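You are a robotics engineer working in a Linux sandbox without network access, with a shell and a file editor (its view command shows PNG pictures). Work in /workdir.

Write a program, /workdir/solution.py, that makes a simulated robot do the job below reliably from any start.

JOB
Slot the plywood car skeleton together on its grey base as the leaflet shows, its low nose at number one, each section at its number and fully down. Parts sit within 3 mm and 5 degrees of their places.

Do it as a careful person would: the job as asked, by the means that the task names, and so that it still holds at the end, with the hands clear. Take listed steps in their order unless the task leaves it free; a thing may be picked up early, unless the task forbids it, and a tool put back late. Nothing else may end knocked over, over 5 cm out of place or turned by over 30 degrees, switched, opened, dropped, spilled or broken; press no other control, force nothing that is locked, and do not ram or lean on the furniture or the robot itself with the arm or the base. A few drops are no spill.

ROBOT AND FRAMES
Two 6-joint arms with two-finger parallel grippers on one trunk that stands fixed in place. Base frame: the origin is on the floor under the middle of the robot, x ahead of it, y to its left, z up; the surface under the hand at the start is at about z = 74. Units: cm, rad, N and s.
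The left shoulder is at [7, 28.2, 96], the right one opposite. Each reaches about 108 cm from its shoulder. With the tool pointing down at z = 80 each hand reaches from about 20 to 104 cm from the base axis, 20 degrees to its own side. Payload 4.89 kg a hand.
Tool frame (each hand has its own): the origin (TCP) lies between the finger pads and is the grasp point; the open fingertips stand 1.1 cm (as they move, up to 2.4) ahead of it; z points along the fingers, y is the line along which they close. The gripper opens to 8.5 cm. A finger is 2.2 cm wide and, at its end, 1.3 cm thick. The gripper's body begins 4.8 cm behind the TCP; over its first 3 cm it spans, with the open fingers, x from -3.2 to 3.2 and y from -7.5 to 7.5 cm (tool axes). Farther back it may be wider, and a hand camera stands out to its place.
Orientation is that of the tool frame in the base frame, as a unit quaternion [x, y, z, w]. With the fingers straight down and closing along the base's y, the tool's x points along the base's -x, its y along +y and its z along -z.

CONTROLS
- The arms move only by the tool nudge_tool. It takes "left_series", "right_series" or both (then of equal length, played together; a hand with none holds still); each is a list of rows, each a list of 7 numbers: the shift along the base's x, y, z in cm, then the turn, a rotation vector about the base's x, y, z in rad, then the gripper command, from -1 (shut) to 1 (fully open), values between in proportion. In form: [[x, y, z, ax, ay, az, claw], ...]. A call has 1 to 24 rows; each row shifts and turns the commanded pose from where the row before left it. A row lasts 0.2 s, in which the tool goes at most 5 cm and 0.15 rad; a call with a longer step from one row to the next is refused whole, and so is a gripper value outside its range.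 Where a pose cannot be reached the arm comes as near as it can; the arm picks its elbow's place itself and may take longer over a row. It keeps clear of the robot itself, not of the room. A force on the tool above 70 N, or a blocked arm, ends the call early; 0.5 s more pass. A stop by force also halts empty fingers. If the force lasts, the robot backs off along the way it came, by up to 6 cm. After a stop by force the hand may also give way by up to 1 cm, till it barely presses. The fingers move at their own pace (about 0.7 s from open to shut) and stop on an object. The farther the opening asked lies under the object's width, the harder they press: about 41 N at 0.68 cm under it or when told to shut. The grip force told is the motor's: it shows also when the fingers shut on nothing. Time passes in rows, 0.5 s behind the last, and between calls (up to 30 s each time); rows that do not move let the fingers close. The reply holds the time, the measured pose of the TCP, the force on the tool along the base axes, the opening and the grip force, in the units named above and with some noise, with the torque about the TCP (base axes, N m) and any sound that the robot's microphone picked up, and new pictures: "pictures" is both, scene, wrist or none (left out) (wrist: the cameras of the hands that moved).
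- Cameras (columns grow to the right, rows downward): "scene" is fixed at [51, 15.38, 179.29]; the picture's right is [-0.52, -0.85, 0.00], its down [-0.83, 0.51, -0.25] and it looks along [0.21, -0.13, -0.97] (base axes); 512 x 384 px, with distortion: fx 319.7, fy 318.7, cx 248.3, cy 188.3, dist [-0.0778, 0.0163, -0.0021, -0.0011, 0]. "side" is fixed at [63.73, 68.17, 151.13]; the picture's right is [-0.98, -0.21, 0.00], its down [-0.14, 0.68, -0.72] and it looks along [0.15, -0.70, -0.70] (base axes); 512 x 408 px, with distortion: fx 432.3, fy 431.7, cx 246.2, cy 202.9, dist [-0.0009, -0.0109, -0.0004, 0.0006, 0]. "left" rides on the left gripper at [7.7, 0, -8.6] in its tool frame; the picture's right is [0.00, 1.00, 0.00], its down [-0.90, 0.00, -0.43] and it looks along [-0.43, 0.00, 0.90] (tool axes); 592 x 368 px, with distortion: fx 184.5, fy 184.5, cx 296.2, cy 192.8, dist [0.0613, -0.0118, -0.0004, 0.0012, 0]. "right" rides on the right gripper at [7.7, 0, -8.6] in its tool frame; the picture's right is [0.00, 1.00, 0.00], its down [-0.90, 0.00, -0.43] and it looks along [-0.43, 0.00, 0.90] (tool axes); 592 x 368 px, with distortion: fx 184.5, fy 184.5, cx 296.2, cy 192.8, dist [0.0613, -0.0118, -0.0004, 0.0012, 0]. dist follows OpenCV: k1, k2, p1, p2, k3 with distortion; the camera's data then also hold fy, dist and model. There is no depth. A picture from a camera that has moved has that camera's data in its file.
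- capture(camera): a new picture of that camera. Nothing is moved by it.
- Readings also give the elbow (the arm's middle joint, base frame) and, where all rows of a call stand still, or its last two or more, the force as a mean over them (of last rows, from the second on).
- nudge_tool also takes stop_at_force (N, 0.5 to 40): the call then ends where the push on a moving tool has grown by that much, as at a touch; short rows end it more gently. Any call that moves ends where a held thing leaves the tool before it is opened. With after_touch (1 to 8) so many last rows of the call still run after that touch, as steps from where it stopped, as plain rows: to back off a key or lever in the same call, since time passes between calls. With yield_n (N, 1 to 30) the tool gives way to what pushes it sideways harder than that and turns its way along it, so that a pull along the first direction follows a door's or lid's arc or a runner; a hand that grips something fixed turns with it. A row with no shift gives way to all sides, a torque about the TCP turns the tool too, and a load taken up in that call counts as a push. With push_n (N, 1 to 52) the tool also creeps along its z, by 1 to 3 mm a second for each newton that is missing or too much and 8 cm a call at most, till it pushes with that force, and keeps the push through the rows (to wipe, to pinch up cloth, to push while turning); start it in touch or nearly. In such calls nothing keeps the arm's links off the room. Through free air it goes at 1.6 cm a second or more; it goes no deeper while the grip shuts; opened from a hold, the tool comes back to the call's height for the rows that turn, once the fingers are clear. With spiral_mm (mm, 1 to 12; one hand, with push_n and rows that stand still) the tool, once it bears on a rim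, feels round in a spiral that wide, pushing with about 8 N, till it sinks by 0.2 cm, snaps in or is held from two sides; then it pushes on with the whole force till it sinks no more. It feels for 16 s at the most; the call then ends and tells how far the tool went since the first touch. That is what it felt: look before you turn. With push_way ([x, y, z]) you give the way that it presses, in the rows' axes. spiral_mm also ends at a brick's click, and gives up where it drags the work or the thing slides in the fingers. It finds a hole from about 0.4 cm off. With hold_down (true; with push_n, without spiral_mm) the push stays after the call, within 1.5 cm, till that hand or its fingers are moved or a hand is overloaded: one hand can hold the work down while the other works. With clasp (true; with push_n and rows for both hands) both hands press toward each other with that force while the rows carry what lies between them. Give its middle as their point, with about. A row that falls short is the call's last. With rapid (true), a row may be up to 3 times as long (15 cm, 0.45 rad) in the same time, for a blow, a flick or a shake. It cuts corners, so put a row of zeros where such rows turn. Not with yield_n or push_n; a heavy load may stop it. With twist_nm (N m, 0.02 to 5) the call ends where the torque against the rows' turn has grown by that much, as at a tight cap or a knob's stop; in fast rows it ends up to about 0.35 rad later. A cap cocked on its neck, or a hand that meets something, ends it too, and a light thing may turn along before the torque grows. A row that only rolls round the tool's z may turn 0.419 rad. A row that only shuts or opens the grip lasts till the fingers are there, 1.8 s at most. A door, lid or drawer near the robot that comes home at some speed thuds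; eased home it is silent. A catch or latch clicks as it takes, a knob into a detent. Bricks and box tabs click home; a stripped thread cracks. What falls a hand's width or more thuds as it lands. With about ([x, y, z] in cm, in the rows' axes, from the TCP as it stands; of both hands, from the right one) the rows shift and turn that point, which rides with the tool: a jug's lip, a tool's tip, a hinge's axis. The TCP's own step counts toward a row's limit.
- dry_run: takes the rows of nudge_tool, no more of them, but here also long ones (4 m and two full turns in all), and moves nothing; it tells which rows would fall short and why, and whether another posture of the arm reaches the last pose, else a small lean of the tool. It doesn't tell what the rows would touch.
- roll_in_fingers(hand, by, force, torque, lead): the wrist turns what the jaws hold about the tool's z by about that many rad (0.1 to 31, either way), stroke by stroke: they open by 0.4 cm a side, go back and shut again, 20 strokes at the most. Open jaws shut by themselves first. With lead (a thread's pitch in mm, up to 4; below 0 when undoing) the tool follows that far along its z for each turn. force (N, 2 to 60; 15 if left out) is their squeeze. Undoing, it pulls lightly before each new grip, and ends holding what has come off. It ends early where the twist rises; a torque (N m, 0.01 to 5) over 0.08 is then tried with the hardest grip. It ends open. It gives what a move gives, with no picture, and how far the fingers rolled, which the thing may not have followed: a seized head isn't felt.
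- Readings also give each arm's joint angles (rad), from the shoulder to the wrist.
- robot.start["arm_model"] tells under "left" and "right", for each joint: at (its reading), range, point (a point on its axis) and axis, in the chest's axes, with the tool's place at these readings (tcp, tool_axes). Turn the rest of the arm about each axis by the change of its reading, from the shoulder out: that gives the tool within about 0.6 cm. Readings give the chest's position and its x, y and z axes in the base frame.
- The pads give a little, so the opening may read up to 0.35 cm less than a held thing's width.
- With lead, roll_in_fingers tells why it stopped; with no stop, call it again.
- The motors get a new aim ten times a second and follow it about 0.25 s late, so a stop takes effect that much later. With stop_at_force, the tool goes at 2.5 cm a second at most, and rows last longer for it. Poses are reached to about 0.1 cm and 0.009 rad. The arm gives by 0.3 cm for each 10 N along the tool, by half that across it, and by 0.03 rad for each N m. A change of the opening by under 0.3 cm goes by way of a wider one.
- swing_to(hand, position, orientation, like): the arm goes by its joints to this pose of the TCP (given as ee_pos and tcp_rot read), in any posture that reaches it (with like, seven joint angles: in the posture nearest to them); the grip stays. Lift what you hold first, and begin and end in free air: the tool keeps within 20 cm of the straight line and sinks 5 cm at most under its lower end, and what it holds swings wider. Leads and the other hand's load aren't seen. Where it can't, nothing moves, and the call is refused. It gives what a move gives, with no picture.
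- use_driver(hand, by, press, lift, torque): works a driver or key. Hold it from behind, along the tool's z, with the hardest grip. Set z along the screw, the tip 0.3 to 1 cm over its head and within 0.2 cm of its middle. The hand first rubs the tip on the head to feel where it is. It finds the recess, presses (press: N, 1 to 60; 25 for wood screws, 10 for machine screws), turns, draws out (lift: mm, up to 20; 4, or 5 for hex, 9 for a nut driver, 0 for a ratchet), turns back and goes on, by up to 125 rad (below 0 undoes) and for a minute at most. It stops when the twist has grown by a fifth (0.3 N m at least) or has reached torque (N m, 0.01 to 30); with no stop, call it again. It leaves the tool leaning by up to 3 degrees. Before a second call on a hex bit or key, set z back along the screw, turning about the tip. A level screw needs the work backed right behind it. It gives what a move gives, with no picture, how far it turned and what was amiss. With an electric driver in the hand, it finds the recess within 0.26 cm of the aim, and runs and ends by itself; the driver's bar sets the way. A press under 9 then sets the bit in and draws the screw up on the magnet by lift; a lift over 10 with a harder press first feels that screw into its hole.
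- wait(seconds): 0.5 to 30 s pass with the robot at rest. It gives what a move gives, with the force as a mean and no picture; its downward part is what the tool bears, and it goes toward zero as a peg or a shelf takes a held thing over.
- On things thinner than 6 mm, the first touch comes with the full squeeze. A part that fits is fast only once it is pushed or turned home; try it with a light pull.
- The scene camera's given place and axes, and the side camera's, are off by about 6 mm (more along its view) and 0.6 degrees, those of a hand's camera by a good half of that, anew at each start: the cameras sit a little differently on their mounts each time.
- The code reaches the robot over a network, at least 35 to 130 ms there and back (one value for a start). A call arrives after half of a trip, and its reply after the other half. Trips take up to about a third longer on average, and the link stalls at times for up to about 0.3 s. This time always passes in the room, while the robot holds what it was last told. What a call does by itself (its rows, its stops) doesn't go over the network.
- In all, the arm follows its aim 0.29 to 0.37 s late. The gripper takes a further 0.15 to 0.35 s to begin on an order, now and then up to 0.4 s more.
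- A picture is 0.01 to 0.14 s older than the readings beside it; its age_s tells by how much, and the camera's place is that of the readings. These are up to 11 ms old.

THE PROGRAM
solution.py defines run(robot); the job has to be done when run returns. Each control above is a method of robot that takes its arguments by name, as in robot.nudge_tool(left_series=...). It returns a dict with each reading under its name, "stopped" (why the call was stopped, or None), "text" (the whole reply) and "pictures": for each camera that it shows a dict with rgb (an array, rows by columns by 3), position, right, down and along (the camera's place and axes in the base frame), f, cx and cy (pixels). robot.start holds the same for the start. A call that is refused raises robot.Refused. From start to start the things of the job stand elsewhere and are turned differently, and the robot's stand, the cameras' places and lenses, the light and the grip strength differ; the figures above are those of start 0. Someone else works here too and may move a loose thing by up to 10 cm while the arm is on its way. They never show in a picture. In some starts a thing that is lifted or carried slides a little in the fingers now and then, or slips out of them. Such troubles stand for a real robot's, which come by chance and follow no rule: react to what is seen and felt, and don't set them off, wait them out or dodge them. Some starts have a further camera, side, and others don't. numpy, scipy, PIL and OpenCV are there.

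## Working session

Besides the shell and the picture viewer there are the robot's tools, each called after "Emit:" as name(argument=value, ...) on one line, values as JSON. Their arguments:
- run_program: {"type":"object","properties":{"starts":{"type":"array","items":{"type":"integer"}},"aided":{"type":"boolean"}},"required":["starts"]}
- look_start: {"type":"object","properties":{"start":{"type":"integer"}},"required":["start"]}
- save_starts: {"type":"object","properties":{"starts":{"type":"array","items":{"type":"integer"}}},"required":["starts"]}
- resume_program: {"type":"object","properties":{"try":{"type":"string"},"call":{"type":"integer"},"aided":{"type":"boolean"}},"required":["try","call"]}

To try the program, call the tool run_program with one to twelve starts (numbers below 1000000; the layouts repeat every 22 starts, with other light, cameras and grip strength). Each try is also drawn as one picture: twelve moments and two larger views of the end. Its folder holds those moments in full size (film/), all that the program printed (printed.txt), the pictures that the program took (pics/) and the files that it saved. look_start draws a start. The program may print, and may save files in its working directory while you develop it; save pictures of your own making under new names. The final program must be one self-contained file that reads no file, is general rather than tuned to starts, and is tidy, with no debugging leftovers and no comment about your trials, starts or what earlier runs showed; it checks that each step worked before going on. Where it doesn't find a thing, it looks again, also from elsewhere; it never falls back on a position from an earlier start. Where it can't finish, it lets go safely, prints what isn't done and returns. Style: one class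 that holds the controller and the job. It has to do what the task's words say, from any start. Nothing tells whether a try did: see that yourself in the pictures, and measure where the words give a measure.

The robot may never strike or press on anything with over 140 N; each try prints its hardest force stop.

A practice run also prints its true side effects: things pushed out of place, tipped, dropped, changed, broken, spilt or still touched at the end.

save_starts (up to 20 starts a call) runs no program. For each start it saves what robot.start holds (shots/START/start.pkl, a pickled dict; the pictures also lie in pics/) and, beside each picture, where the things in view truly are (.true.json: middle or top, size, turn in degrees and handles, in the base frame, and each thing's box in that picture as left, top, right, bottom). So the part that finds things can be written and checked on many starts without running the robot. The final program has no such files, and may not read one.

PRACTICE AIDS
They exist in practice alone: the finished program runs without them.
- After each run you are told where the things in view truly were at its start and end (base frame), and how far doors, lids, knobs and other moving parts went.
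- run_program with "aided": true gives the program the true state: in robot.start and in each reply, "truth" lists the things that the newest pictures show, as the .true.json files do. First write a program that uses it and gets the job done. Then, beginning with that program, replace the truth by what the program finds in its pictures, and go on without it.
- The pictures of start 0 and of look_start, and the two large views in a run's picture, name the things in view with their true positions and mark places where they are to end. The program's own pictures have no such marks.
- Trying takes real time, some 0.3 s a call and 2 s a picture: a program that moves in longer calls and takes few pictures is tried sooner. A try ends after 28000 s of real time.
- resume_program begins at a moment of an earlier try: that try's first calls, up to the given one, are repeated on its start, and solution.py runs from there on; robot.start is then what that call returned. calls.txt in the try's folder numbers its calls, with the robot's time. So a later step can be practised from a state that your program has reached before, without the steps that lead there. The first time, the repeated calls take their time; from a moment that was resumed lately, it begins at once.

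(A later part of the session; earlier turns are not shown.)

```bash
cd /workdir; cat src/h_job.py
```

```text
# ------------------------------------------------------------------- the job

SAFE_LEVEL = 13.8
MOST_SETBACKS, MOST_STEPS = 8, 70
STILL = np.zeros(6)

# A lookout is the place of a hand's camera in the kit frame, with the tool's yaw and pitch.
BASE_LOOKOUTS = {hand: [((-2, 26 * side, 22), -90 * side, 40), ((-3, 11 * side, 24), -90 * side, 0), ((-8, 6 * side, 22), 0, 0),
                        ((-4, -5 * side, 23), 90 * side, 0), ((-22, 0, 18), 0, 40)] for hand, side in SIDE.items()}
CAR_LOOKOUTS = [lookout for side in (1, -1) for lookout in (
    ((-20, 9 * side, 20), 0, 35), ((6, 10 * side, 27), 0, 0), ((19, 19 * side, 23), -130 * side, 0))]
RACK_LOOKOUTS = [((7, 42, 22), -90, 15), ((-6, 29, 26), 0, 10)]
WHEEL_LOOKOUTS = [((-4, 0, 23), 0, 40), ((-8, -28, 30), 0, 5), ((6, -26, 28), 0, 20), ((8, -48, 28), 90, 20)]
SPARE_LOOKOUTS = RACK_LOOKOUTS + [((18, 22, 28), 0, 10), ((18, -8, 28), 0, 10)]
# The yaw, elevation and pitch from which a lost plate is looked for, at first and after that.
BEARINGS = ([(-105, 55, 30), (-55, 50, 35), (0, 85, 0), (0, 48, 37), (55, 50, 35), (105, 55, 30)],
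            [(-150, 68, 0), (-80, 38, 45), (80, 38, 45), (150, 68, 0)])


class SkeletonBuilder:
    """Drives both arms and builds the car. A step that goes wrong raises RuntimeError and is tried anew."""

    def __init__(self, robot):
        self.robot, self.readings = robot, robot.start
        chest = np.array(robot.start["chest position"])
        self.arms = {hand: arm_geometry(robot.start["arm_model"][hand], chest) for hand in HANDS}
        self.gapes, self.loads = dict.fromkeys(HANDS, FULL_OPENING), dict.fromkeys(HANDS)
        self.kit, self.mounts = shift(75, 0, BASE_TOP), {}
        self.profiles = [make_profile("the far side profile", 1), make_profile("the near side profile", -1)]
        self.sections = [make_section(number) for number in range(1, len(SECTIONS) + 1)]
        self.pockets = [SimpleNamespace(name=f"the {'far' if x > CAR_X else 'near'} {'front' if y > 0 else 'rear'} wheel",
                                        seat=shift(x, y, RADIUS) @ LENGTHWISE, placed=False, setbacks=[])
                        for x, y in POCKETS]
        self.loose_wheels, self.failed_grips, self.in_doubt = [], [], False

    # moving

    def pose(self, hand):
        pose = shift(*self.readings[hand + "_ee_pos"])
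        pose[:3, :3] = Rotation.from_quat(self.readings[hand + "_tcp_rot"]).as_matrix()
        return pose

    def opening(self, hand):
        return self.readings[hand + "_opening"]

    def holder(self):
        """The hand that holds something, if any."""
        return next((hand for hand in HANDS if self.loads[hand]), None)

    def check_loads(self):
        for hand, load in self.loads.items():
            if load and self.opening(hand) < 0.15:
                load.pose, self.loads[hand] = self.pose(hand) @ load.held, None
                raise RuntimeError("it slipped out of the fingers")

    def play(self, hand, steps, **guard):
        """Runs steps (a shift and a turn each) and tells whether they ended at a touch."""
        claw = 2 * self.gapes[hand] / FULL_OPENING - 1
        rows = [np.append(np.round(step, 4), claw).tolist() for step in steps]
        for start in range(0, len(rows), 24):
            self.readings = self.robot.nudge_tool(**{hand + "_series": rows[start:start + 24]}, **guard)
            stopped = self.readings["stopped"]
            if stopped and "as much as was asked" not in stopped:
                self.readings = self.robot.wait(seconds=1.5)
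                self.check_loads()
                raise RuntimeError(stopped)
            self.check_loads()
            if stopped:
                return True
        return False

    def follow(self, hand, poses):
        poses = [self.pose(hand)] + poses
        steps = [np.append(end[:3, 3] - start[:3, 3], rotvec(end @ inv(start))) for start, end in zip(poses, poses[1:])]
        rows = [step / count for step in steps
                for count in [int(max(norm(step[:3]) / 4.95, norm(step[3:]) / 0.148)) + 1] for _ in range(count)]
        self.play(hand, rows + [STILL])

    def slide(self, hand, way, pace=1.0, **guard):
        """Shifts a hand without turning it, and tells whether that ended at a touch."""
        count = int(norm(way) / pace) + 1
        return self.play(hand, [np.append(np.divide(way, count), np.zeros(3))] * count, **guard)

    def set_fingers(self, hand, gape):
        if gape != self.gapes[hand]:
            self.gapes[hand] = gape
            self.play(hand, [STILL])

    def raised(self, hand, pose):
        """The pose lifted until the arm and its load clear everything on the table."""
        cloud = arm_cloud(self.arms[hand], pose, self.gapes[hand])
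        lowest = np.min(cloud[:, 2] - cloud[:, 3])
        if load := self.loads[hand]:
            lowest = min(lowest, carry(pose @ load.held, load.points)[:, 2].min())
        return within_reach(self.arms[hand], shift(z=max(self.kit[2, 3] + SAFE_LEVEL - lowest, 0.0)) @ pose)

    def travel(self, hand, target, gape=None):
        """Goes up, and over everything on the table to a pose at or above the target."""
        arm, start = self.arms[hand], self.pose(hand)
        step = 3.0 if self.loads[hand] else 4.5
        top = self.raised(hand, start)
        way = [within_reach(arm, pose) for pose in between(arm, start, shift(z=top[2, 3] - start[2, 3]) @ start, step)]
        if gape not in (None, self.gapes[hand]):
            if top[2, 3] > start[2, 3] + 0.5:
                self.follow(hand, way)
            way, self.gapes[hand] = [], gape
        way += [self.raised(hand, pose) for pose in between(arm, top, self.raised(hand, target), step, 0.14)]
        self.follow(hand, way)

    def park(self, hand):
        if norm(self.pose(hand) - parked(hand)) > 1.0:
            self.travel(hand, parked(hand), None if self.loads[hand] else FULL_OPENING)

    def make_room(self, hand, poses):
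        """Parks the other hand unless it is well clear of the poses on its own side."""
        ends = (0, 0, 0), (0, 0, -24)
        idle = np.max(SIDE[hand] * carry(self.pose(OTHER[hand]), ends)[:, 1])
        if min(np.min(SIDE[hand] * carry(pose, ends)[:, 1]) for pose in poses) < idle + 13:
            self.park(OTHER[hand])

    def settle(self, hand, target, point, tolerance=0.07):
        """Brings the hand to a pose nearby, minding most where a point of the tool frame ends."""
        for _ in range(3):
            if norm(rotvec(target @ inv(self.pose(hand)))) < 0.011:
                break
            self.follow(hand, between(self.arms[hand], self.pose(hand), target, 1.0, 0.05))
        for _ in range(4):
            miss = carry(target, point) - carry(self.pose(hand), point)
            if norm(miss[:2]) < tolerance and abs(miss[2]) < 0.2 + tolerance:
                break
            self.slide(hand, miss)

    def lower(self, hand, target, point, stride=8.0, pace=0.5, way=UP):
        """Goes down to a pose in stages, the last against a way, until it is there or touches; returns the height left."""
        height = carry(self.pose(hand), point)[2] - carry(target, point)[2]
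        for left in [*np.arange(STANDOFF, height - 0.8, stride)[::-1], 0.0]:
            stage = within_reach(self.arms[hand], shift(*left * UP + min(left, STANDOFF) * (way - UP)) @ target)
            if self.slide(hand, carry(stage, point) - carry(self.pose(hand), point), pace, stop_at_force=5):
                break
        return carry(self.pose(hand), point)[2] - carry(target, point)[2]

    def feel_down(self, hand, goal, height):
        """Eases a load down to a height over its goal, giving way to what it meets; returns the height left."""
        point, way = self.loads[hand].held[:3, 3], np.zeros(3)
        for _ in range(12):
            left = carry(self.pose(hand), point)[2] - goal[2, 3] - height
            if left < 0.06:
                break
            way[2] = -min(0.3, left)
            self.play(hand, [np.append(way, np.zeros(3)), STILL, STILL])
            force = np.array(self.readings[hand + "_mean force"])
            torque = 100 * np.array(self.readings[hand + "_ft_torque"]) - np.cross(self.pose(hand)[:3, :3] @ point, force)
            tipping = torque @ goal[:3, 1]
            way = np.clip(0.04 * np.sign(force) * np.maximum(np.abs(force) - 0.4, 0), -0.12, 0.12)
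            way += 0.1 * np.sign(tipping) * (abs(tipping) > 25) * goal[:3, 0]
            if force[2] > 10:
                break
            if abs(tipping) > 45:
                self.slide(hand, way * (1, 1, 0) + 0.3 * UP)
                way = np.zeros(3)
        return carry(self.pose(hand), point)[2] - goal[2, 3] - height

    def shut_on(self, hand, thing, target, hold):
        """Shuts the fingers at a target; if they close on about the hold's width, the thing becomes the hand's load."""
        self.set_fingers(hand, 0.0)
        if 0.9 * hold.width - 0.2 < self.opening(hand) < (hold.width + hold.gape) / 2:
            thing.held = shift(*(inv(self.pose(hand)) @ target)[:3, 3] * (1, 0, 1)) @ inv(hold.grip)
            self.loads[hand] = thing
        return self.loads[hand] is thing

    def lift(self, hand, target, hold):
        """Lifts what was gripped at a target till it hangs square between the pads, or lowers it again; tells which."""
        for _ in range(3):
            if self.slide(hand, STANDOFF * UP, 0.5, stop_at_force=15):
                break
            if self.opening(hand) < hold.width + 0.2:
                return True
        self.lower(hand, target, (0, 0, 0))
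        return False

    def grasp(self, hand, thing, target, hold, way=UP):
        """Lowers the open fingers over a thing, shuts them on it and lifts it a little."""
        thing.origin = thing.pose
        if self.lower(hand, target, (0, 0, fingertips(hold.width)), way=way) > 0.4:
            trouble = "the fingers met something on their way down"
        elif not self.shut_on(hand, thing, target, hold):
            trouble = "the fingers did not close on it"
        elif not self.lift(hand, target, hold):
            trouble = "it did not come free"
        else:
            return
        self.failed_grips.append(target)
        self.release(hand, hold.gape, STANDOFF * way)
        raise RuntimeError(trouble)

    def release(self, hand, gape, way):
        self.loads[hand] = None
        self.set_fingers(hand, min(gape, FULL_OPENING))
        self.slide(hand, way, 1.5)

    def put_back(self):
        """Sets what a hand still holds down where it came from."""
        if hand := self.holder():
            load = self.loads[hand]
            target, point = load.origin @ inv(load.held), load.held[:3, 3]
            self.park(OTHER[hand])
            self.travel(hand, target)
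            self.settle(hand, self.raised(hand, target), point)
            self.lower(hand, target, point)
            self.release(hand, self.opening(hand) + LETTING_GO, STANDOFF * way_out(target))

    def hand_over(self, holds, placing, measure):
        """Passes the load to the other hand, which takes it so that it can be set in; returns the goal for that.

        measure(views, guess, slack) gives the load's pose as the views show it, and how well they do.
        """
        giver = self.holder()
        taker, thing = OTHER[giver], self.loads[giver]
        plan = plan_handover(self.arms, giver, self.opening(giver), thing, holds, placing)
        if plan is None:
            raise RuntimeError("it cannot be set in as it is held")
        self.park(taker)
        self.travel(giver, plan.pose @ inv(thing.held))
        self.travel(taker, plan.pose @ plan.grip @ shift(z=-PASSING_STANDOFF), plan.gape)
        pose = self.pose(giver) @ thing.held
        for advance, slack in ((0.0, 1.5), (4.0, 0.6)):
            pose, share = measure([self.look(camera) for camera in (*HANDS, "scene")], pose, slack)
            target = pose @ plan.grip
            self.settle(taker, target @ shift(z=-4.0), (0, 0, fingertips(plan.width)), 0.2)
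            if np.max(share) < 0.45 or self.slide(taker, advance * target[:3, 2], 0.5, stop_at_force=5):
                break
        else:
            if self.shut_on(taker, thing, target, plan):
                self.release(giver, self.opening(giver) + LETTING_GO, -PASSING_STANDOFF * self.pose(giver)[:3, 2])
                self.park(giver)
                return plan.goal
        self.release(taker, plan.gape, -PASSING_STANDOFF * self.pose(taker)[:3, 2])
        raise RuntimeError("the other hand could not take it")

    # looking

    def look(self, camera):
        picture = self.robot.capture(camera=camera)["pictures"][camera]
        view = make_view(camera, picture, self.opening(camera) if camera in HANDS else None)
        view.pose = view.pose @ self.mounts.get(camera, np.eye(4))
        return view

    def look_from(self, hand, lookouts):
        views = []
        for lookout in lookouts:
            self.park(OTHER[hand])
            self.travel(hand, self.kit @ tool_pose(*lookout), FULL_OPENING)
            views.append(self.look(hand))
        return views

    def look_around(self, lookouts):
        """Views from the lookouts, each taken by the hand that reaches it best."""
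        def viewer(lookout):
            return max(HANDS, key=lambda hand: posture(self.arms[hand], self.kit @ tool_pose(*lookout))[0])

        hands = sorted(HANDS, key=lambda hand: -norm(self.pose(hand) - parked(hand)))
        return [view for hand in hands for view in self.look_from(hand, [each for each in lookouts if viewer(each) == hand])]

    def resting(self, without=None):
        return [plate for plate in self.profiles + self.sections if plate.resting and plate is not without]

    def screened(self, views, without=None):
        """The views, knowing what the plates at rest cover in them."""
        return [veiled(view, self.resting(without)) for view in views]

    def solids(self, without=None):
        seated = [self.kit @ pocket.seat for pocket in self.pockets if pocket.placed]
        return fixtures(self.kit) + self.resting(without) + [wheel_solid(wheel) for wheel in seated]

    def surroundings(self, without=None):
        return self.solids(without) + [wheel_solid(wheel) for wheel in self.loose_wheels]

    def find_base(self):
        """Finds the base, and with its help how each camera truly sits; returns the views taken."""
        def overviews():
            yield self.look("scene")
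            for each in HANDS:
                yield from self.look_from(each, [((-15, 10 * SIDE[each], 45), 0, 0)])

        for hand in HANDS:
            self.park(hand)
        for overview in overviews():
            score, kit = match_base(overview, self.kit, 45, range(0, 360, 5), 0.6)
            if score > 0.6:
                break
        else:
            raise RuntimeError("the base was not found")
        self.kit = kit
        left = self.look_from("left", BASE_LOOKOUTS["left"][::-1] + RACK_LOOKOUTS)
        right = self.look_from("right", BASE_LOOKOUTS["right"] + WHEEL_LOOKOUTS)
        rough = match_base(left[2], self.kit, 4, range(-4, 5), 0.2)[1]
        kit, mounts, shares = calibrate([overview] + left[:5] + right[:5], rough)
        if np.median(shares) < 0.6:
            raise RuntimeError("the base could not be measured")
        self.kit, self.mounts = kit, mounts
        return [altered(view, pose=view.pose @ mounts[view.camera]) for view in left + right + [overview]]

    def follow_base(self, views):
        """Measures the base anew, since its board slides on the table when it is pushed."""
        views = self.screened(views)
        kit, sure = fit_base(views, self.kit)
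        if not sure:
            matches = [match_base(view, self.kit, 12, range(-30, 31, 3), 0.3) for view in views]
            kit, sure = fit_base(views, max(matches, key=first)[1])
        if sure:
            for plate in self.resting():
                plate.pose = kit @ inv(self.kit) @ plate.pose
            self.kit = kit

    def find_wheels(self, views):
        """Finds the seated and the loose wheels; returns how many are accounted for.

        A wheel that was seen seated counts as gone only if its pocket looks empty and a loose one too many shows.
        """
        views, emptied = self.screened(views), []
        for pocket in self.pockets:
            pose, share = fit_wheel(views, self.kit @ pocket.seat, 0.6, 0.3, 0.02)
            if share > 0.55 and is_seated(pose, self.kit @ pocket.seat):
                pocket.placed = True
            elif pocket.placed:
                emptied.append((share, pocket))
        seated = [self.kit @ pocket.seat for pocket in self.pockets if pocket.placed]
        fits = [fit_wheel(views, guess, 1.0, 0.5, 0.08) for guess in self.loose_wheels + spot_wheels(views, self.kit)]
        wheels = []
        for pose, share in sorted(fits, key=lambda fit: -fit[1]):
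            if share > 0.75 and all(norm((pose - other)[:3, 3]) > 1.2 for other in seated + wheels):
                wheels.append(pose)
        for _, pocket in sorted(emptied, key=first)[:max(len(seated + wheels) - len(self.pockets), 0)]:
            pocket.placed = False
        empty = sum(not pocket.placed for pocket in self.pockets)
        self.loose_wheels = wheels[:empty]
        return len(self.pockets) - empty + len(self.loose_wheels)

    def find_plate(self, plate):
        """Looks from all round for a plate that is not where it was thought to be."""
        spot = np.clip(carry(inv(self.kit), plate.pose[:3, 3]), (-5, -25, 0), (24, 33, 0))
        views = []
        for bearings, enough in zip(BEARINGS, (0.72, 0.62)):
            views += self.look_around([(carry(turn("z", yaw) @ turn("y", rise), (-31, 0, 0)) + spot, yaw, pitch)
                                       for yaw, rise, pitch in bearings])
            self.follow_base(views)
            if self.check_plate(plate, views):
                return
            score, pose = locate_plate(self.screened(views), self.kit, plate, self.resting())
            if score > enough:
                plate.pose, plate.resting = pose, True
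                return
        raise RuntimeError("it was not found")

    def check_plate(self, plate, views):
        """Tells whether a plate shows at its place in the car, fully down."""
        goal = self.kit @ plate.seats[0]
        plate.placed = plate.resting = sits_at(self.screened(views, plate), plate, goal)
        plate.pose = goal if plate.placed else plate.pose
        return plate.placed

    def survey(self):
        views = self.find_base()
        holders = [[shift(x, 0, BOARD) @ turn("z", yaw) for yaw in (90, -90)] for x in PROFILE_HOLDERS]
        holders += [[shift(x, y, BOARD) @ LENGTHWISE for x, y in SECTION_HOLDERS]] * len(self.sections)
        matches = [(*match_crest(views[:-1] if plate.colour is None else views[5:7], plate, self.kit @ places), plate)
                   for plate, places in zip(self.profiles + self.sections, holders)]
        for score, pose, plate in sorted(matches, key=first, reverse=True):
            plate.pose, plate.home = pose, inv(self.kit) @ pose
            plate.resting = score > 0.18 and all(norm((pose - other.pose)[:3, 3]) > 2.0 for other in self.resting(plate))
        self.find_wheels(views)

    def inspect(self):
        """Checks what has been built so far, and finds the wheels that are still loose."""
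        wheels_in = all(pocket.placed for pocket in self.pockets)
        views = self.look_around(CAR_LOOKOUTS + ([] if wheels_in else WHEEL_LOOKOUTS[1:]))
        self.follow_base(views)
        for profile in self.profiles:
            if profile.placed and not self.sections[0].placed:
                self.check_plate(profile, views)
        if self.find_wheels(views) < len(self.pockets):
            self.find_wheels(views + self.look_around(SPARE_LOOKOUTS + (WHEEL_LOOKOUTS[1:] if wheels_in else [])))
        self.in_doubt = False

    # plates

    def take_plate(self, plate, goals):
        """Grips a plate and lifts it; returns the goal that suits the grip, or None."""
        plan = plan_plate(self.arms, self.surroundings(plate), plate, goals, self.failed_grips)
        plate.resting = False
        if plan is None:
            raise RuntimeError("the fingers cannot get at it")
        hand, pick = plan.hand, plate.pose @ plan.pick
        standoff = shift(*STANDOFF * way_out(pick))
        self.make_room(hand, [pick, parked(OTHER[hand]) if plan.goal is None else plan.goal @ plan.grip])
        self.travel(hand, standoff @ pick, plan.gape)
        if plate.pose[2, 2] > 0.99:
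            pose, shares = fit_standing([self.look(hand)], plate, plate.pose)
            if shares[0] < 0.5:
                raise RuntimeError("it was not where it had been")
            plate.pose, pick = pose, pose @ plan.pick
        self.settle(hand, self.raised(hand, standoff @ pick), (0, 0, fingertips(plan.width)), 0.4)
        self.grasp(hand, plate, pick, plan, way_out(pick))
        return plan.goal

    def watch_plate(self, hand, plate, searches):
        """Measures with the other hand's camera how a plate sits in a hand."""
        view = self.look(OTHER[hand])
        for search in searches:
            pose, shares = fit_facing(view, plate, self.pose(hand) @ plate.held, search)
            if shares[0] > 0.45:
                plate.held = inv(self.pose(hand)) @ pose
                return
        raise RuntimeError("it could not be seen in the hand")

    def insert(self, plate, goal):
        """Carries a plate over its goal, eases it down into its forks or slots and lets go of it."""
        hand = self.holder()
        x, y, z = carry(inv(self.kit), goal[:3, 3])
        if plate.colour is None:
            aside = min(SIDE[hand] * inv(plate.held)[0, 3], 0.0)
            lookout, mouth = ((x - 27, SIDE[hand] * aside, 20), 0, 50), FORK_HEIGHT
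        else:
            lookout = (x, y - 28 * SIDE[hand], 20), 90 * SIDE[hand], 50
            mouth = np.interp(y - 0.55 * np.sign(y + 1), self.profiles[0].xs, self.profiles[0].tops) - z
        entry = shift(z=mouth + 0.5) @ goal
        self.travel(hand, goal @ inv(plate.held))
        self.travel(OTHER[hand], self.kit @ tool_pose(*lookout), FULL_OPENING)
        self.watch_plate(hand, plate, (2.0, 4.0))
        self.settle(hand, self.raised(hand, goal @ inv(plate.held)), plate.held[:3, 3], 0.4)
        if self.lower(hand, entry @ inv(plate.held), plate.held[:3, 3]) > 0.4:
            raise RuntimeError("it met something on its way down")
        self.watch_plate(hand, plate, (0.8,))
        self.settle(hand, entry @ inv(plate.held), plate.held[:3, 3])
        if plate.colour is None and self.feel_down(hand, goal, 1.6) > 0.2:
            raise RuntimeError("it did not pass the stops")
        for _ in range(3):
            left = self.lower(hand, goal @ inv(plate.held), plate.held[:3, 3], 3.0, 0.4)
            if left < 0.2 or plate.colour is None or self.feel_down(hand, goal, max(left - 1.0, 0.0)) > 0.3:
                break
        if left > 1.8:
            raise RuntimeError("it did not go down")
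        plate.pose = goal
        self.release(hand, PLY_GAPE, 3.0 * UP)

    def place_plate(self, plate):
        hand, goals = self.holder(), list(self.kit @ plate.seats)
        placing = partial(plan_insertion, self.surroundings(plate), plate, goals)
        goal = placing(self.arms[hand], inv(plate.held))[1] if hand else self.take_plate(plate, goals)
        if goal is None:
            goal = self.hand_over(plate_passes(plate), placing, lambda views, *guess: fit_plate(views, plate, *guess))
            plate.origin = self.kit @ plate.home
        self.insert(plate, goal)
        if not self.check_plate(plate, [self.look(hand) for hand in HANDS]):
            raise RuntimeError("it does not sit in its place")

    # wheels

    def sight_wheel(self, hand, wheel, slack):
        pose, share = fit_wheel(self.screened([self.look(hand)]), wheel, slack, 0.03, 0.01)
        if share < 0.5:
            raise RuntimeError("it was not where it had been")
        return pose

    def take_wheel(self, seat):
        plan = plan_wheel(self.arms, self.solids(), self.loose_wheels, seat, self.failed_grips)
        if plan is None:
            raise RuntimeError("no wheel was found within reach")
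        hand, grip, hub = plan.hand, plan.grip, inv(plan.grip)[:3, 3]
        self.make_room(hand, [plan.frame @ grip, seat @ grip])
        self.travel(hand, plan.frame @ grip, plan.gape)
        wheel = self.sight_wheel(hand, plan.frame, 1.0)
        self.settle(hand, self.raised(hand, wheel @ grip), hub, 0.6)
        if self.slide(hand, carry(shift(z=5) @ wheel @ grip, hub) - carry(self.pose(hand), hub), 0.5, stop_at_force=5):
            self.failed_grips.append(wheel @ grip)
            raise RuntimeError("the fingers met something on their way down")
        wheel = self.sight_wheel(hand, wheel, 0.6)
        self.settle(hand, shift(z=5) @ wheel @ grip, hub, 0.25)
        self.grasp(hand, SimpleNamespace(pose=wheel, points=RADIUS * circle(12)[:, [0, 2, 1]]), wheel @ grip, plan)
        self.loose_wheels = [other for other in self.loose_wheels if other is not plan.wheel]

    def watch_wheel(self, hand):
        """Measures with its own camera how a wheel sits in a hand."""
        wheel, share = fit_wheel(self.screened([self.look(hand)]), self.pose(hand) @ self.loads[hand].held, 0.8, 0.5, 0.15)
        if share > 0.7:
            self.loads[hand].held = inv(self.pose(hand)) @ wheel

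    def place_wheel(self, pocket):
        seat = self.kit @ pocket.seat
        if not self.holder():
            self.take_wheel(seat)
        wheel, placing = self.loads[self.holder()], partial(plan_seating, self.surroundings(), seat)
        goal = placing(self.arms[self.holder()], inv(wheel.held))[1]
        if goal is None:
            goal = self.hand_over(wheel_passes(), placing, partial(fit_wheel, rise=0.8, tilt=0.15))
            wheel.origin = shift(*(wheel.origin - goal)[:3, 3] + RADIUS * UP) @ goal
        hand = self.holder()
        self.travel(hand, goal @ inv(wheel.held))
        self.watch_wheel(hand)
        self.settle(hand, self.raised(hand, goal @ inv(wheel.held)), wheel.held[:3, 3], 0.3)
        if self.lower(hand, shift(z=1.2) @ goal @ inv(wheel.held), wheel.held[:3, 3], 12.0) > 0.4:
            raise RuntimeError("it met something on its way down")
        self.watch_wheel(hand)
        self.settle(hand, shift(z=1.2) @ goal @ inv(wheel.held), wheel.held[:3, 3], 0.1)
        if self.feel_down(hand, goal, 0.0) > 0.25:
            raise RuntimeError("it did not go down")
        self.release(hand, WHEEL_RELEASE, 4.0 * UP)
        pocket.placed = is_seated(self.sight_wheel(hand, goal, 0.6), seat)
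        if not pocket.placed:
            raise RuntimeError("it does not sit in its pocket")

    # the whole

    def attempt(self, step, *arguments):
        """Runs a step; returns what went wrong in it, or None."""
        try:
            step(*arguments)
        except (RuntimeError, self.robot.Refused) as setback:
            self.in_doubt = True
            return str(setback)

    def persist(self, step, *arguments):
        """Runs a step until it works, a few times at the most, and tells whether it did."""
        return any(self.attempt(step, *arguments) is None for _ in range(3))

    def advance(self, stage, part):
        """Does the next thing that a part needs. The car is looked over after a setback, and between the stages."""
        if self.holder() and len(part.setbacks) % 3 == 0:
            self.put_back()
        elif not self.holder() and stage is not self.pockets and not part.resting:
            self.find_plate(part)
        elif not self.holder() and self.in_doubt:
            self.inspect()
        else:
            self.place_wheel(part) if stage is self.pockets else self.place_plate(part)
            self.in_doubt = all(each.placed for each in stage)

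    def unfinished(self):
        """The parts that are not in place, each with its stage, in the leaflet's order."""
        return [(stage, part) for stage in (self.profiles, self.pockets, self.sections) for part in stage if not part.placed]

    def assemble(self):
        for _ in range(MOST_STEPS):
            if not self.unfinished():
                return
            stage, part = self.unfinished()[0]
            if setback := self.attempt(self.advance, stage, part):
                part.setbacks.append(setback)
                if len(part.setbacks) == MOST_SETBACKS:
                    return

    def build(self):
        if self.persist(self.survey):
            self.assemble()
        else:
            print("The base was not found.")
        self.persist(self.put_back)
        for hand in HANDS:
            self.persist(self.park, hand)
        for _, part in self.unfinished():
            print(f"Not done: {part.name} is not in place.", *(f"Last try: {last}." for last in part.setbacks[-1:]))


def run(robot):
    SkeletonBuilder(robot).build()
```

```bash
cd /workdir; cat src/a_geo.py src/g_plan.py
```

```text
"""Slots the plywood car skeleton together on its grey base.

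Poses are 4 x 4 matrices, lengths are in cm. The kit frame has its origin in the
middle of the grey plate's top, x away from the numbers, y toward number one.
A plate's frame is at the middle of its foot, x along it, y through it, z up.
A wheel's frame is at its centre, y along its axle.
"""
from functools import lru_cache, partial
from itertools import product
from operator import itemgetter
from types import SimpleNamespace

import cv2
import numpy as np
from scipy.ndimage import gaussian_filter
from scipy.spatial.distance import cdist
from scipy.spatial.transform import Rotation

inv = np.linalg.inv
norm = np.linalg.norm
first = itemgetter(0)


# ------------------------------------------------------------------ geometry

def shift(x=0.0, y=0.0, z=0.0):
    pose = np.eye(4)
    pose[:3, 3] = x, y, z
    return pose


def twist(rotvec):
    pose = np.eye(4)
    pose[:3, :3] = cv2.Rodrigues(np.asarray(rotvec, float))[0]
    return pose


def turn(axis, degrees):
    return twist(np.radians(degrees) * np.eye(3)["xyz".index(axis)])


def rotvec(pose):
    return Rotation.from_matrix(pose[:3, :3]).as_rotvec()


def carry(pose, points):
    """The points of a frame, in the frame that the pose is given in."""
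    return np.asarray(points, float) @ pose[:3, :3].T + pose[:3, 3]


def unit(vectors):
    return vectors / np.maximum(norm(vectors, axis=-1, keepdims=True), 1e-9)


def spun(pose, vector):
    """The pose turned about its own origin by a rotation vector in base axes."""
    result = twist(vector) @ pose
    result[:3, 3] = pose[:3, 3]
    return result


def altered(record, **changes):
    return SimpleNamespace(**{**vars(record), **changes})


DOWN = turn("y", 180)
UP = np.array([0.0, 0.0, 1.0])
HANDS = ("left", "right")
OTHER = {"left": "right", "right": "left"}
SIDE = {"left": 1, "right": -1}


# ---------------------------------------------------------------- the robot

FULL_OPENING = 8.5
CAMERA_PLACE = np.array([7.7, 0.0, -8.6])
CAMERA_SLANT = 25.5
ARM_RADIUS = 7.0


def arm_geometry(model, chest):
    """The few lengths that decide what an arm reaches."""
    points, axes = np.array(model["point"]), np.array(model["axis"])
    across = axes[1]
    forward = (points[6] - points[5]) @ axes[5]
    wrist = points[5] + forward * axes[5]
    links = [points[3] - points[1], points[4] - points[3]]
    tool = np.array(model["tcp"]) - wrist
    return SimpleNamespace(
        shoulder=points[0] + chest, offset=(wrist - points[0]) @ across,
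        length=sum(norm(link - (link @ across) * across) for link in links),
        wrist=abs(forward), tool=norm(tool), roll=model["range"][6][1],
        branch=np.sign(forward * np.cross(across, tool) @ axes[5]))


def posture(arm, pose):
    """How much reach is to spare at a pose (below 0: none), the last joint's turn, and the wrist's three joints."""
    ahead = pose[:3, 2]
    wrist = pose[:3, 3] - arm.tool * ahead - arm.shoulder
    radius = max(np.hypot(wrist[0], wrist[1]), 30.0)
    heading = np.arctan2(wrist[1], wrist[0]) - np.arcsin(arm.offset / radius)
    nx, ny = -np.sin(heading), np.cos(heading)
    link = arm.branch * np.array([ny * ahead[2], -nx * ahead[2], nx * ahead[1] - ny * ahead[0]])
    bend = norm(link)
    link /= max(bend, 1e-9)
    roll = np.arctan2(link @ pose[:3, 1], -link @ pose[:3, 0])
    joints = wrist, wrist - arm.wrist * link, wrist - arm.wrist * link - arm.offset * np.array([nx, ny, 0.0])
    span = norm(joints[2])
    spare = min(arm.length - span, span - 25.0, 40 * (bend - 0.3), 40 * (arm.roll - 0.12 - abs(roll)))
    return spare, roll, joints


def split_turn(pose):
    """A tool pose as a lean (rotation vector) after a turn about the vertical."""
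    axis = np.cross(-UP, pose[:3, 2])
    lean = unit(axis) * np.arctan2(norm(axis), -pose[2, 2])
    upright = twist(-lean) @ pose
    return lean, np.arctan2(-upright[1, 0], -upright[0, 0])


def between(arm, start, end, step=3.0, angle=0.1):
    """Poses along a straight line, turning the way round that the last joint allows."""
    (lean0, yaw0), (lean1, yaw1) = split_turn(start), split_turn(end)
    roll = posture(arm, start)[1] - posture(arm, end)[1]
    yaw = roll + (yaw1 - yaw0 - roll + np.pi) % (2 * np.pi) - np.pi
    way = end[:3, 3] - start[:3, 3]
    count = int(max(norm(way) / step, (abs(yaw) + norm(lean1 - lean0)) / angle)) + 1
    return [shift(*(start[:3, 3] + t * way)) @ twist(lean0 + t * (lean1 - lean0))
            @ twist((yaw0 + t * yaw) * UP) @ DOWN for t in np.arange(1, count + 1) / count]


def fingertips(opening):
    """How far the fingertips stand ahead of the TCP."""
    return np.sqrt(5.72 ** 2 - (opening / 2 - 0.55) ** 2) - 3.3


def tool_pose(camera, yaw, pitch):
    """The tool pose that puts the hand's camera at a place, the fingers raised by pitch."""
    return shift(*camera) @ turn("z", yaw) @ turn("y", -pitch) @ DOWN @ shift(*-CAMERA_PLACE)


# ------------------------------------------------------------ choosing grips

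PLY_GAPE, PASSING_GAPE, WHEEL_GAPE, WHEEL_RELEASE = 1.1, 2.6, 7.2, 6.3
STANDOFF, PASSING_STANDOFF, LETTING_GO = 2.8, 9.0, 1.2
HANDOVER_COST = 14.0
MEETING_PLACE = (62.0, 0.0, 110.0)


def parked(hand):
    return shift(52, 46 * SIDE[hand], 102) @ DOWN


def way_out(pose):
    """The steepest way up within the plane between the pads."""
    return unit(UP - pose[2, 1] * pose[:3, 1])


def cheapest(options, further_cost):
    """The least cost and its option among (cost, option) pairs, when a further cost is added to each."""
    best = np.inf, None
    for cost, option in sorted(options, key=first):
        if cost >= best[0]:
            break
        best = min(best, (cost + further_cost(option), option), key=first)
    return best


def reach_cost(arm, pose):
    spare = min(posture(arm, pose)[0], posture(arm, shift(*STANDOFF * way_out(pose)) @ pose)[0])
    return np.inf if spare < 0.1 else 1.5 * max(0.0, 3.0 - spare)


def gap_cost(gap, wanted):
    return np.inf if gap < 0.08 else 6 * max(0.0, 1 - gap / wanted) ** 2


def room_cost(clouds, solids, wanted):
    """The cost of the least gap between the clouds and the solids, given the gap that is wanted."""
    cloud = np.concatenate(clouds)
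    cloud, least = cloud[cloud[:, 2] - cloud[:, 3] < BASE_TOP + 16], wanted
    for solid in solids:
        if least > 0:
            least = gaps(solid, cloud).min(initial=least)
    return gap_cost(least, wanted)


def meeting_cost(cloud, other, wanted):
    """The cost of the least gap between two clouds, given the gap that is wanted."""
    return gap_cost(np.min(cdist(cloud[:, :3], other[:, :3]) - cloud[:, 3:] - other[:, 3]) - 0.4, wanted)


def repeat_cost(failures, pose):
    """The cost of trying a pose like one at which the fingers have failed."""
    return sum(4.0 for other in failures if norm((pose - other) * (4, 4, 4, 1)) < 2.5)


def pinches(plate, skews):
    """Ways to pinch a plate at its rim; skews are angles between it and the pads before they shut.

    pick is the tool's pose in the plate's frame before the pads shut, grip is the one after.
    """
    places = np.arange(-14.7, 14.8, 4.2) if plate.colour is None else (0, -1.5, 1.5, -4.5, 4.5)
    rims = [shift(x, 0, np.interp(x, plate.xs, plate.tops)) for x in places] + [shift(x) @ DOWN for x in places]
    rims += [shift(side * plate.xs[-1], 0, 4.0) @ turn("y", 90 * side) for side in (1, -1)]
    for lean, flip, depth in product(range(-60, 61, 10), (0, 180), (2.2, 1.6, 1.0)):
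        tool = shift(z=-depth / 2) @ turn("y", lean) @ turn("z", flip) @ DOWN @ shift(z=-fingertips(2 * HALF_PLY))
        for skew in skews:
            pick, grip = (shift(z=-depth / 2) @ turn("x", angle) @ tool for angle in (skew, 0))
            cost = abs(lean) / 25 + (2.2 - depth) ** 2 + 3 * min(abs(skew), 3) + abs(skew) / 8
            for rim in rims:
                yield SimpleNamespace(cost=cost + 0.25 * abs(rim[0, 3]), pick=rim @ pick, grip=rim @ grip,
                                      width=2 * HALF_PLY, gape=PLY_GAPE + round(abs(skew) / 20))


def spans(plate):
    """Ways to take a lying plate between its foot and its top edge, where it is narrow enough."""
    places = (14.7, 10.5) if plate.colour is None else (0,)
    for x, side, flip, depth in product(places, (90, -90), (0, 180), (0.0, 0.8)):
        width = np.interp(x - 1.1, plate.xs, plate.tops)
        grip = (shift(x, 0, width / 2) @ turn("x", side) @ turn("z", flip) @ DOWN
                @ shift(z=HALF_PLY + depth - fingertips(width)))
        if width < FULL_OPENING - 0.6:
            yield SimpleNamespace(cost=1 - depth, pick=grip, grip=grip, width=width, gape=min(width + 1.4, FULL_OPENING))


def plan_insertion(solids, plate, goals, arm, grip):
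    """The cost of the best of the goals for a plate that is held with a grip, and that goal."""
    def crowding(goal):
        return room_cost([arm_cloud(arm, goal @ grip, PLY_GAPE)], [altered(plate, pose=goal)] + solids, 0.35)

    return cheapest([(reach_cost(arm, goal @ grip), goal) for goal in goals], crowding)


def plan_plate(arms, solids, plate, goals, failures):
    """The best hand, hold and goal for a plate at rest, or None. With no goal it is to change hands first."""
    options = []
    for hold in [*pinches(plate, (0, 1.5, -1.5, 3, -3, 20, -20, 40, -40)), *spans(plate)]:
        pick = plate.pose @ hold.pick
        for hand in HANDS if pick[2, 2] < -0.4 else ():
            arm = arms[hand]
            cost = hold.cost + reach_cost(arm, pick) + repeat_cost(failures, pick)
            if cost < np.inf:
                options.append((cost + HANDOVER_COST, altered(hold, hand=hand, goal=None)))
                options += [(cost + reach_cost(arm, goal @ hold.grip), altered(hold, hand=hand, goal=goal))
                            for goal in goals if hold.grip[2, 2] < -0.4]

    def crowding(plan):
        arm, pick = arms[plan.hand], plate.pose @ plan.pick
        above = shift(*STANDOFF * way_out(pick)) @ pick
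        cost = room_cost([arm_cloud(arm, pick, plan.gape)], [plate] + solids, 0.35)
        if cost < np.inf:
            others = [hand_cloud(pick, plan.width)] + [hand_cloud(shift(z=z) @ above, plan.gape) for z in (0, 3)]
            cost = max(cost, room_cost(others, solids, 0.35))
        if cost < np.inf and plan.goal is not None:
            end = plan.goal @ plan.grip
            cost += room_cost([arm_cloud(arm, end, PLY_GAPE)], [altered(plate, pose=plan.goal)] + solids, 0.35)
            cost += 0.1 * abs(posture(arm, pick)[1] - posture(arm, end)[1])
        return cost

    return cheapest(options, crowding)[1]


def plate_passes(plate):
    """Ways for a hand to take a plate from the other one."""
    return [altered(hold, gape=PASSING_GAPE) for hold in pinches(plate, (0,)) if hold.grip[2, 2] < -0.4]


def wheel_holds(lying):
    """Ways to take a wheel across its tread; grip is the tool's pose in its frame. The hub should show to the camera."""
    def hold(cost, grip):
        edge_on = abs(unit(carry(grip, CAMERA_PLACE))[1]) < 0.25
        return SimpleNamespace(cost=cost + 3 * edge_on, grip=grip, width=2 * RADIUS, gape=WHEEL_GAPE)

    for flip in (90, -90):
        straight = turn("z", flip) @ DOWN
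        if lying:
            for pitch, side in product(range(40, 91, 10), (1, -1)):
                leaning = turn("x", side * pitch) @ straight
                corners = carry(leaning, [(x, 0, fingertips(2 * RADIUS)) for x in (1.1, -1.1)])
                lowest = corners[np.argmax(side * corners[:, 1])]
                yield hold(1 + min(pitch - 35, 90 - pitch) / 20,
                           shift(*(0.5 * side * AXLE - lowest * (0, 1, pitch < 65))) @ leaning)
        else:
            for pitch, back in product(range(-40, 41, 10), (0.4, 1.1)):
                yield hold(abs(pitch) / 25 + back, turn("x", pitch) @ straight @ shift(z=-back))


def wheel_passes():
    """Ways for a hand to take a wheel from the other one."""
    return [altered(hold, grip=turn("y", roll) @ hold.grip) for hold in wheel_holds(False) for roll in range(0, 360, 45)]


def wheel_approach(arm, solids, wheel, grip, gape, failures=()):
    """The cost of the best way to bring a grip onto a wheel at rest, and the wheel's frame for it."""
    def crowding(frame):
        pose = frame @ grip
        cost = room_cost([arm_cloud(arm, pose, gape), hand_cloud(pose, 2 * RADIUS)], solids, 0.7)
        sight = np.linspace((*carry(pose, CAMERA_PLACE) + 6 * UP, 0), (*wheel[:3, 3] + UP, 0), 60)
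        return cost + any(gaps(solid, sight).min() < 0 for solid in solids) if cost < np.inf else cost

    rolls = [(0, roll) for roll in range(0, 360, 20)] if is_lying(wheel) else [(abs(r) / 12, r) for r in (0, -10, 10, -20, 20)]
    frames = [(cost, wheel @ turn("y", roll)) for cost, roll in rolls]
    return cheapest([(cost + reach_cost(arm, frame @ grip) + repeat_cost(failures, frame @ grip), frame)
                     for cost, frame in frames], crowding)


def plan_seating(solids, seat, arm, grip):
    """The cost of the best way to seat a wheel that is held with a grip, and the wheel's frame for it."""
    upright = turn("y", np.degrees(np.arctan2(grip[0, 2], -grip[2, 2])))
    return min((wheel_approach(arm, solids, seat @ turn("z", flip) @ upright, grip, WHEEL_RELEASE) for flip in (0, 180)),
               key=first)


def plan_wheel(arms, solids, wheels, seat, failures):
    """The best wheel, hand and hold for filling a seat, or None. A wheel close to the seat goes first."""
    holds = {lying: list(wheel_holds(lying)) for lying in (False, True)}

    @lru_cache
    def seating(hand, lying, index):
        return plan_seating(solids, seat, arms[hand], holds[lying][index].grip)[0]

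    @lru_cache
    def passing(hand):
        options = [(hold.cost, index) for index, hold in enumerate(holds[False])]
        return HANDOVER_COST + cheapest(options, lambda index: seating(OTHER[hand], False, index))[0]

    def complete(plan):
        cost = min(seating(plan.hand, is_lying(plan.wheel), plan.index), passing(plan.hand))
        if cost == np.inf:
            return cost
        others = [wheel_solid(wheel) for wheel in wheels if wheel is not plan.wheel]
        picking, plan.frame = wheel_approach(arms[plan.hand], solids + others, plan.wheel, plan.grip, plan.gape, failures)
        return picking + cost

    options = []
    for wheel, hand in product(wheels, HANDS):
        distance = norm(wheel[:2, 3] - seat[:2, 3])
        far = np.interp(distance, (0, 8, 16, 100), (0, 1, 8, 9)) + max(0.0, -SIDE[hand] * wheel[1, 3]) / 50
        options += [(hold.cost + far, altered(hold, wheel=wheel, hand=hand, index=index))
                    for index, hold in enumerate(holds[is_lying(wheel)])]
    return cheapest(options, complete)[1]


def plan_handover(arms, giver, opening, thing, holds, placing):
    """The other hand's hold on a held thing, with the thing's pose in the air for it and its goal; or None.

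    placing(arm, grip) gives the cost of putting the thing in its place with a grip, and the goal for that.
    """
    taker, giving = OTHER[giver], inv(thing.held)
    holding = hand_cloud(giving, opening + LETTING_GO)

    def suitability(hold):
        cost = meeting_cost(holding, hand_cloud(hold.grip, hold.gape), 2.0)
        if cost == np.inf:
            return cost
        setting, hold.goal = placing(arms[taker], hold.grip)
        return cost + setting

    plan = cheapest([(hold.cost + 6 * (hold.grip[:3, 2] @ giving[:3, 2]) ** 2, hold) for hold in holds], suitability)[1]
    if plan is None:
        return None
    grips, openings = {giver: giving, taker: plan.grip}, {giver: FULL_OPENING, taker: plan.gape}

    def crowding(pose):
        cost, outline = 0.0, np.c_[carry(pose, thing.points), np.zeros(len(thing.points))]
        for hand, still in OTHER.items():
            obstacles = np.r_[arm_cloud(arms[still], pose @ grips[still], openings[still])[::-3], outline]
            way = between(arms[hand], parked(hand), pose @ grips[hand] @ shift(z=-PASSING_STANDOFF), 8.0, 0.4)
            cost += max(meeting_cost(arm_cloud(arms[hand], step, openings[hand])[::-3], obstacles, 5.0)
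                        + reach_cost(arms[hand], step) for step in way)
        links = [arm_cloud(arms[hand], pose @ grips[hand], openings[hand]) for hand in HANDS]
        return cost + meeting_cost(*(cloud[cloud[:, 3] == ARM_RADIUS] for cloud in links), 10.0)

    middle = shift(*-(giving + plan.grip)[:3, 3] / 2)
    poses = [shift(*MEETING_PLACE) @ twist(vector) @ middle for vector in Rotation.random(3000, 0).as_rotvec()]
    plan.pose = cheapest([(sum(reach_cost(arms[hand], tool) + 4 * (1 + tool[2, 2]) ** 2 + 4 * SIDE[hand] * tool[1, 2] + 4
                               for hand in HANDS for tool in [pose @ grips[hand]]), pose)
                          for pose in poses if all((pose @ grip)[2, 2] < 0 for grip in grips.values())], crowding)[1]
    return None if plan.pose is None else plan
```

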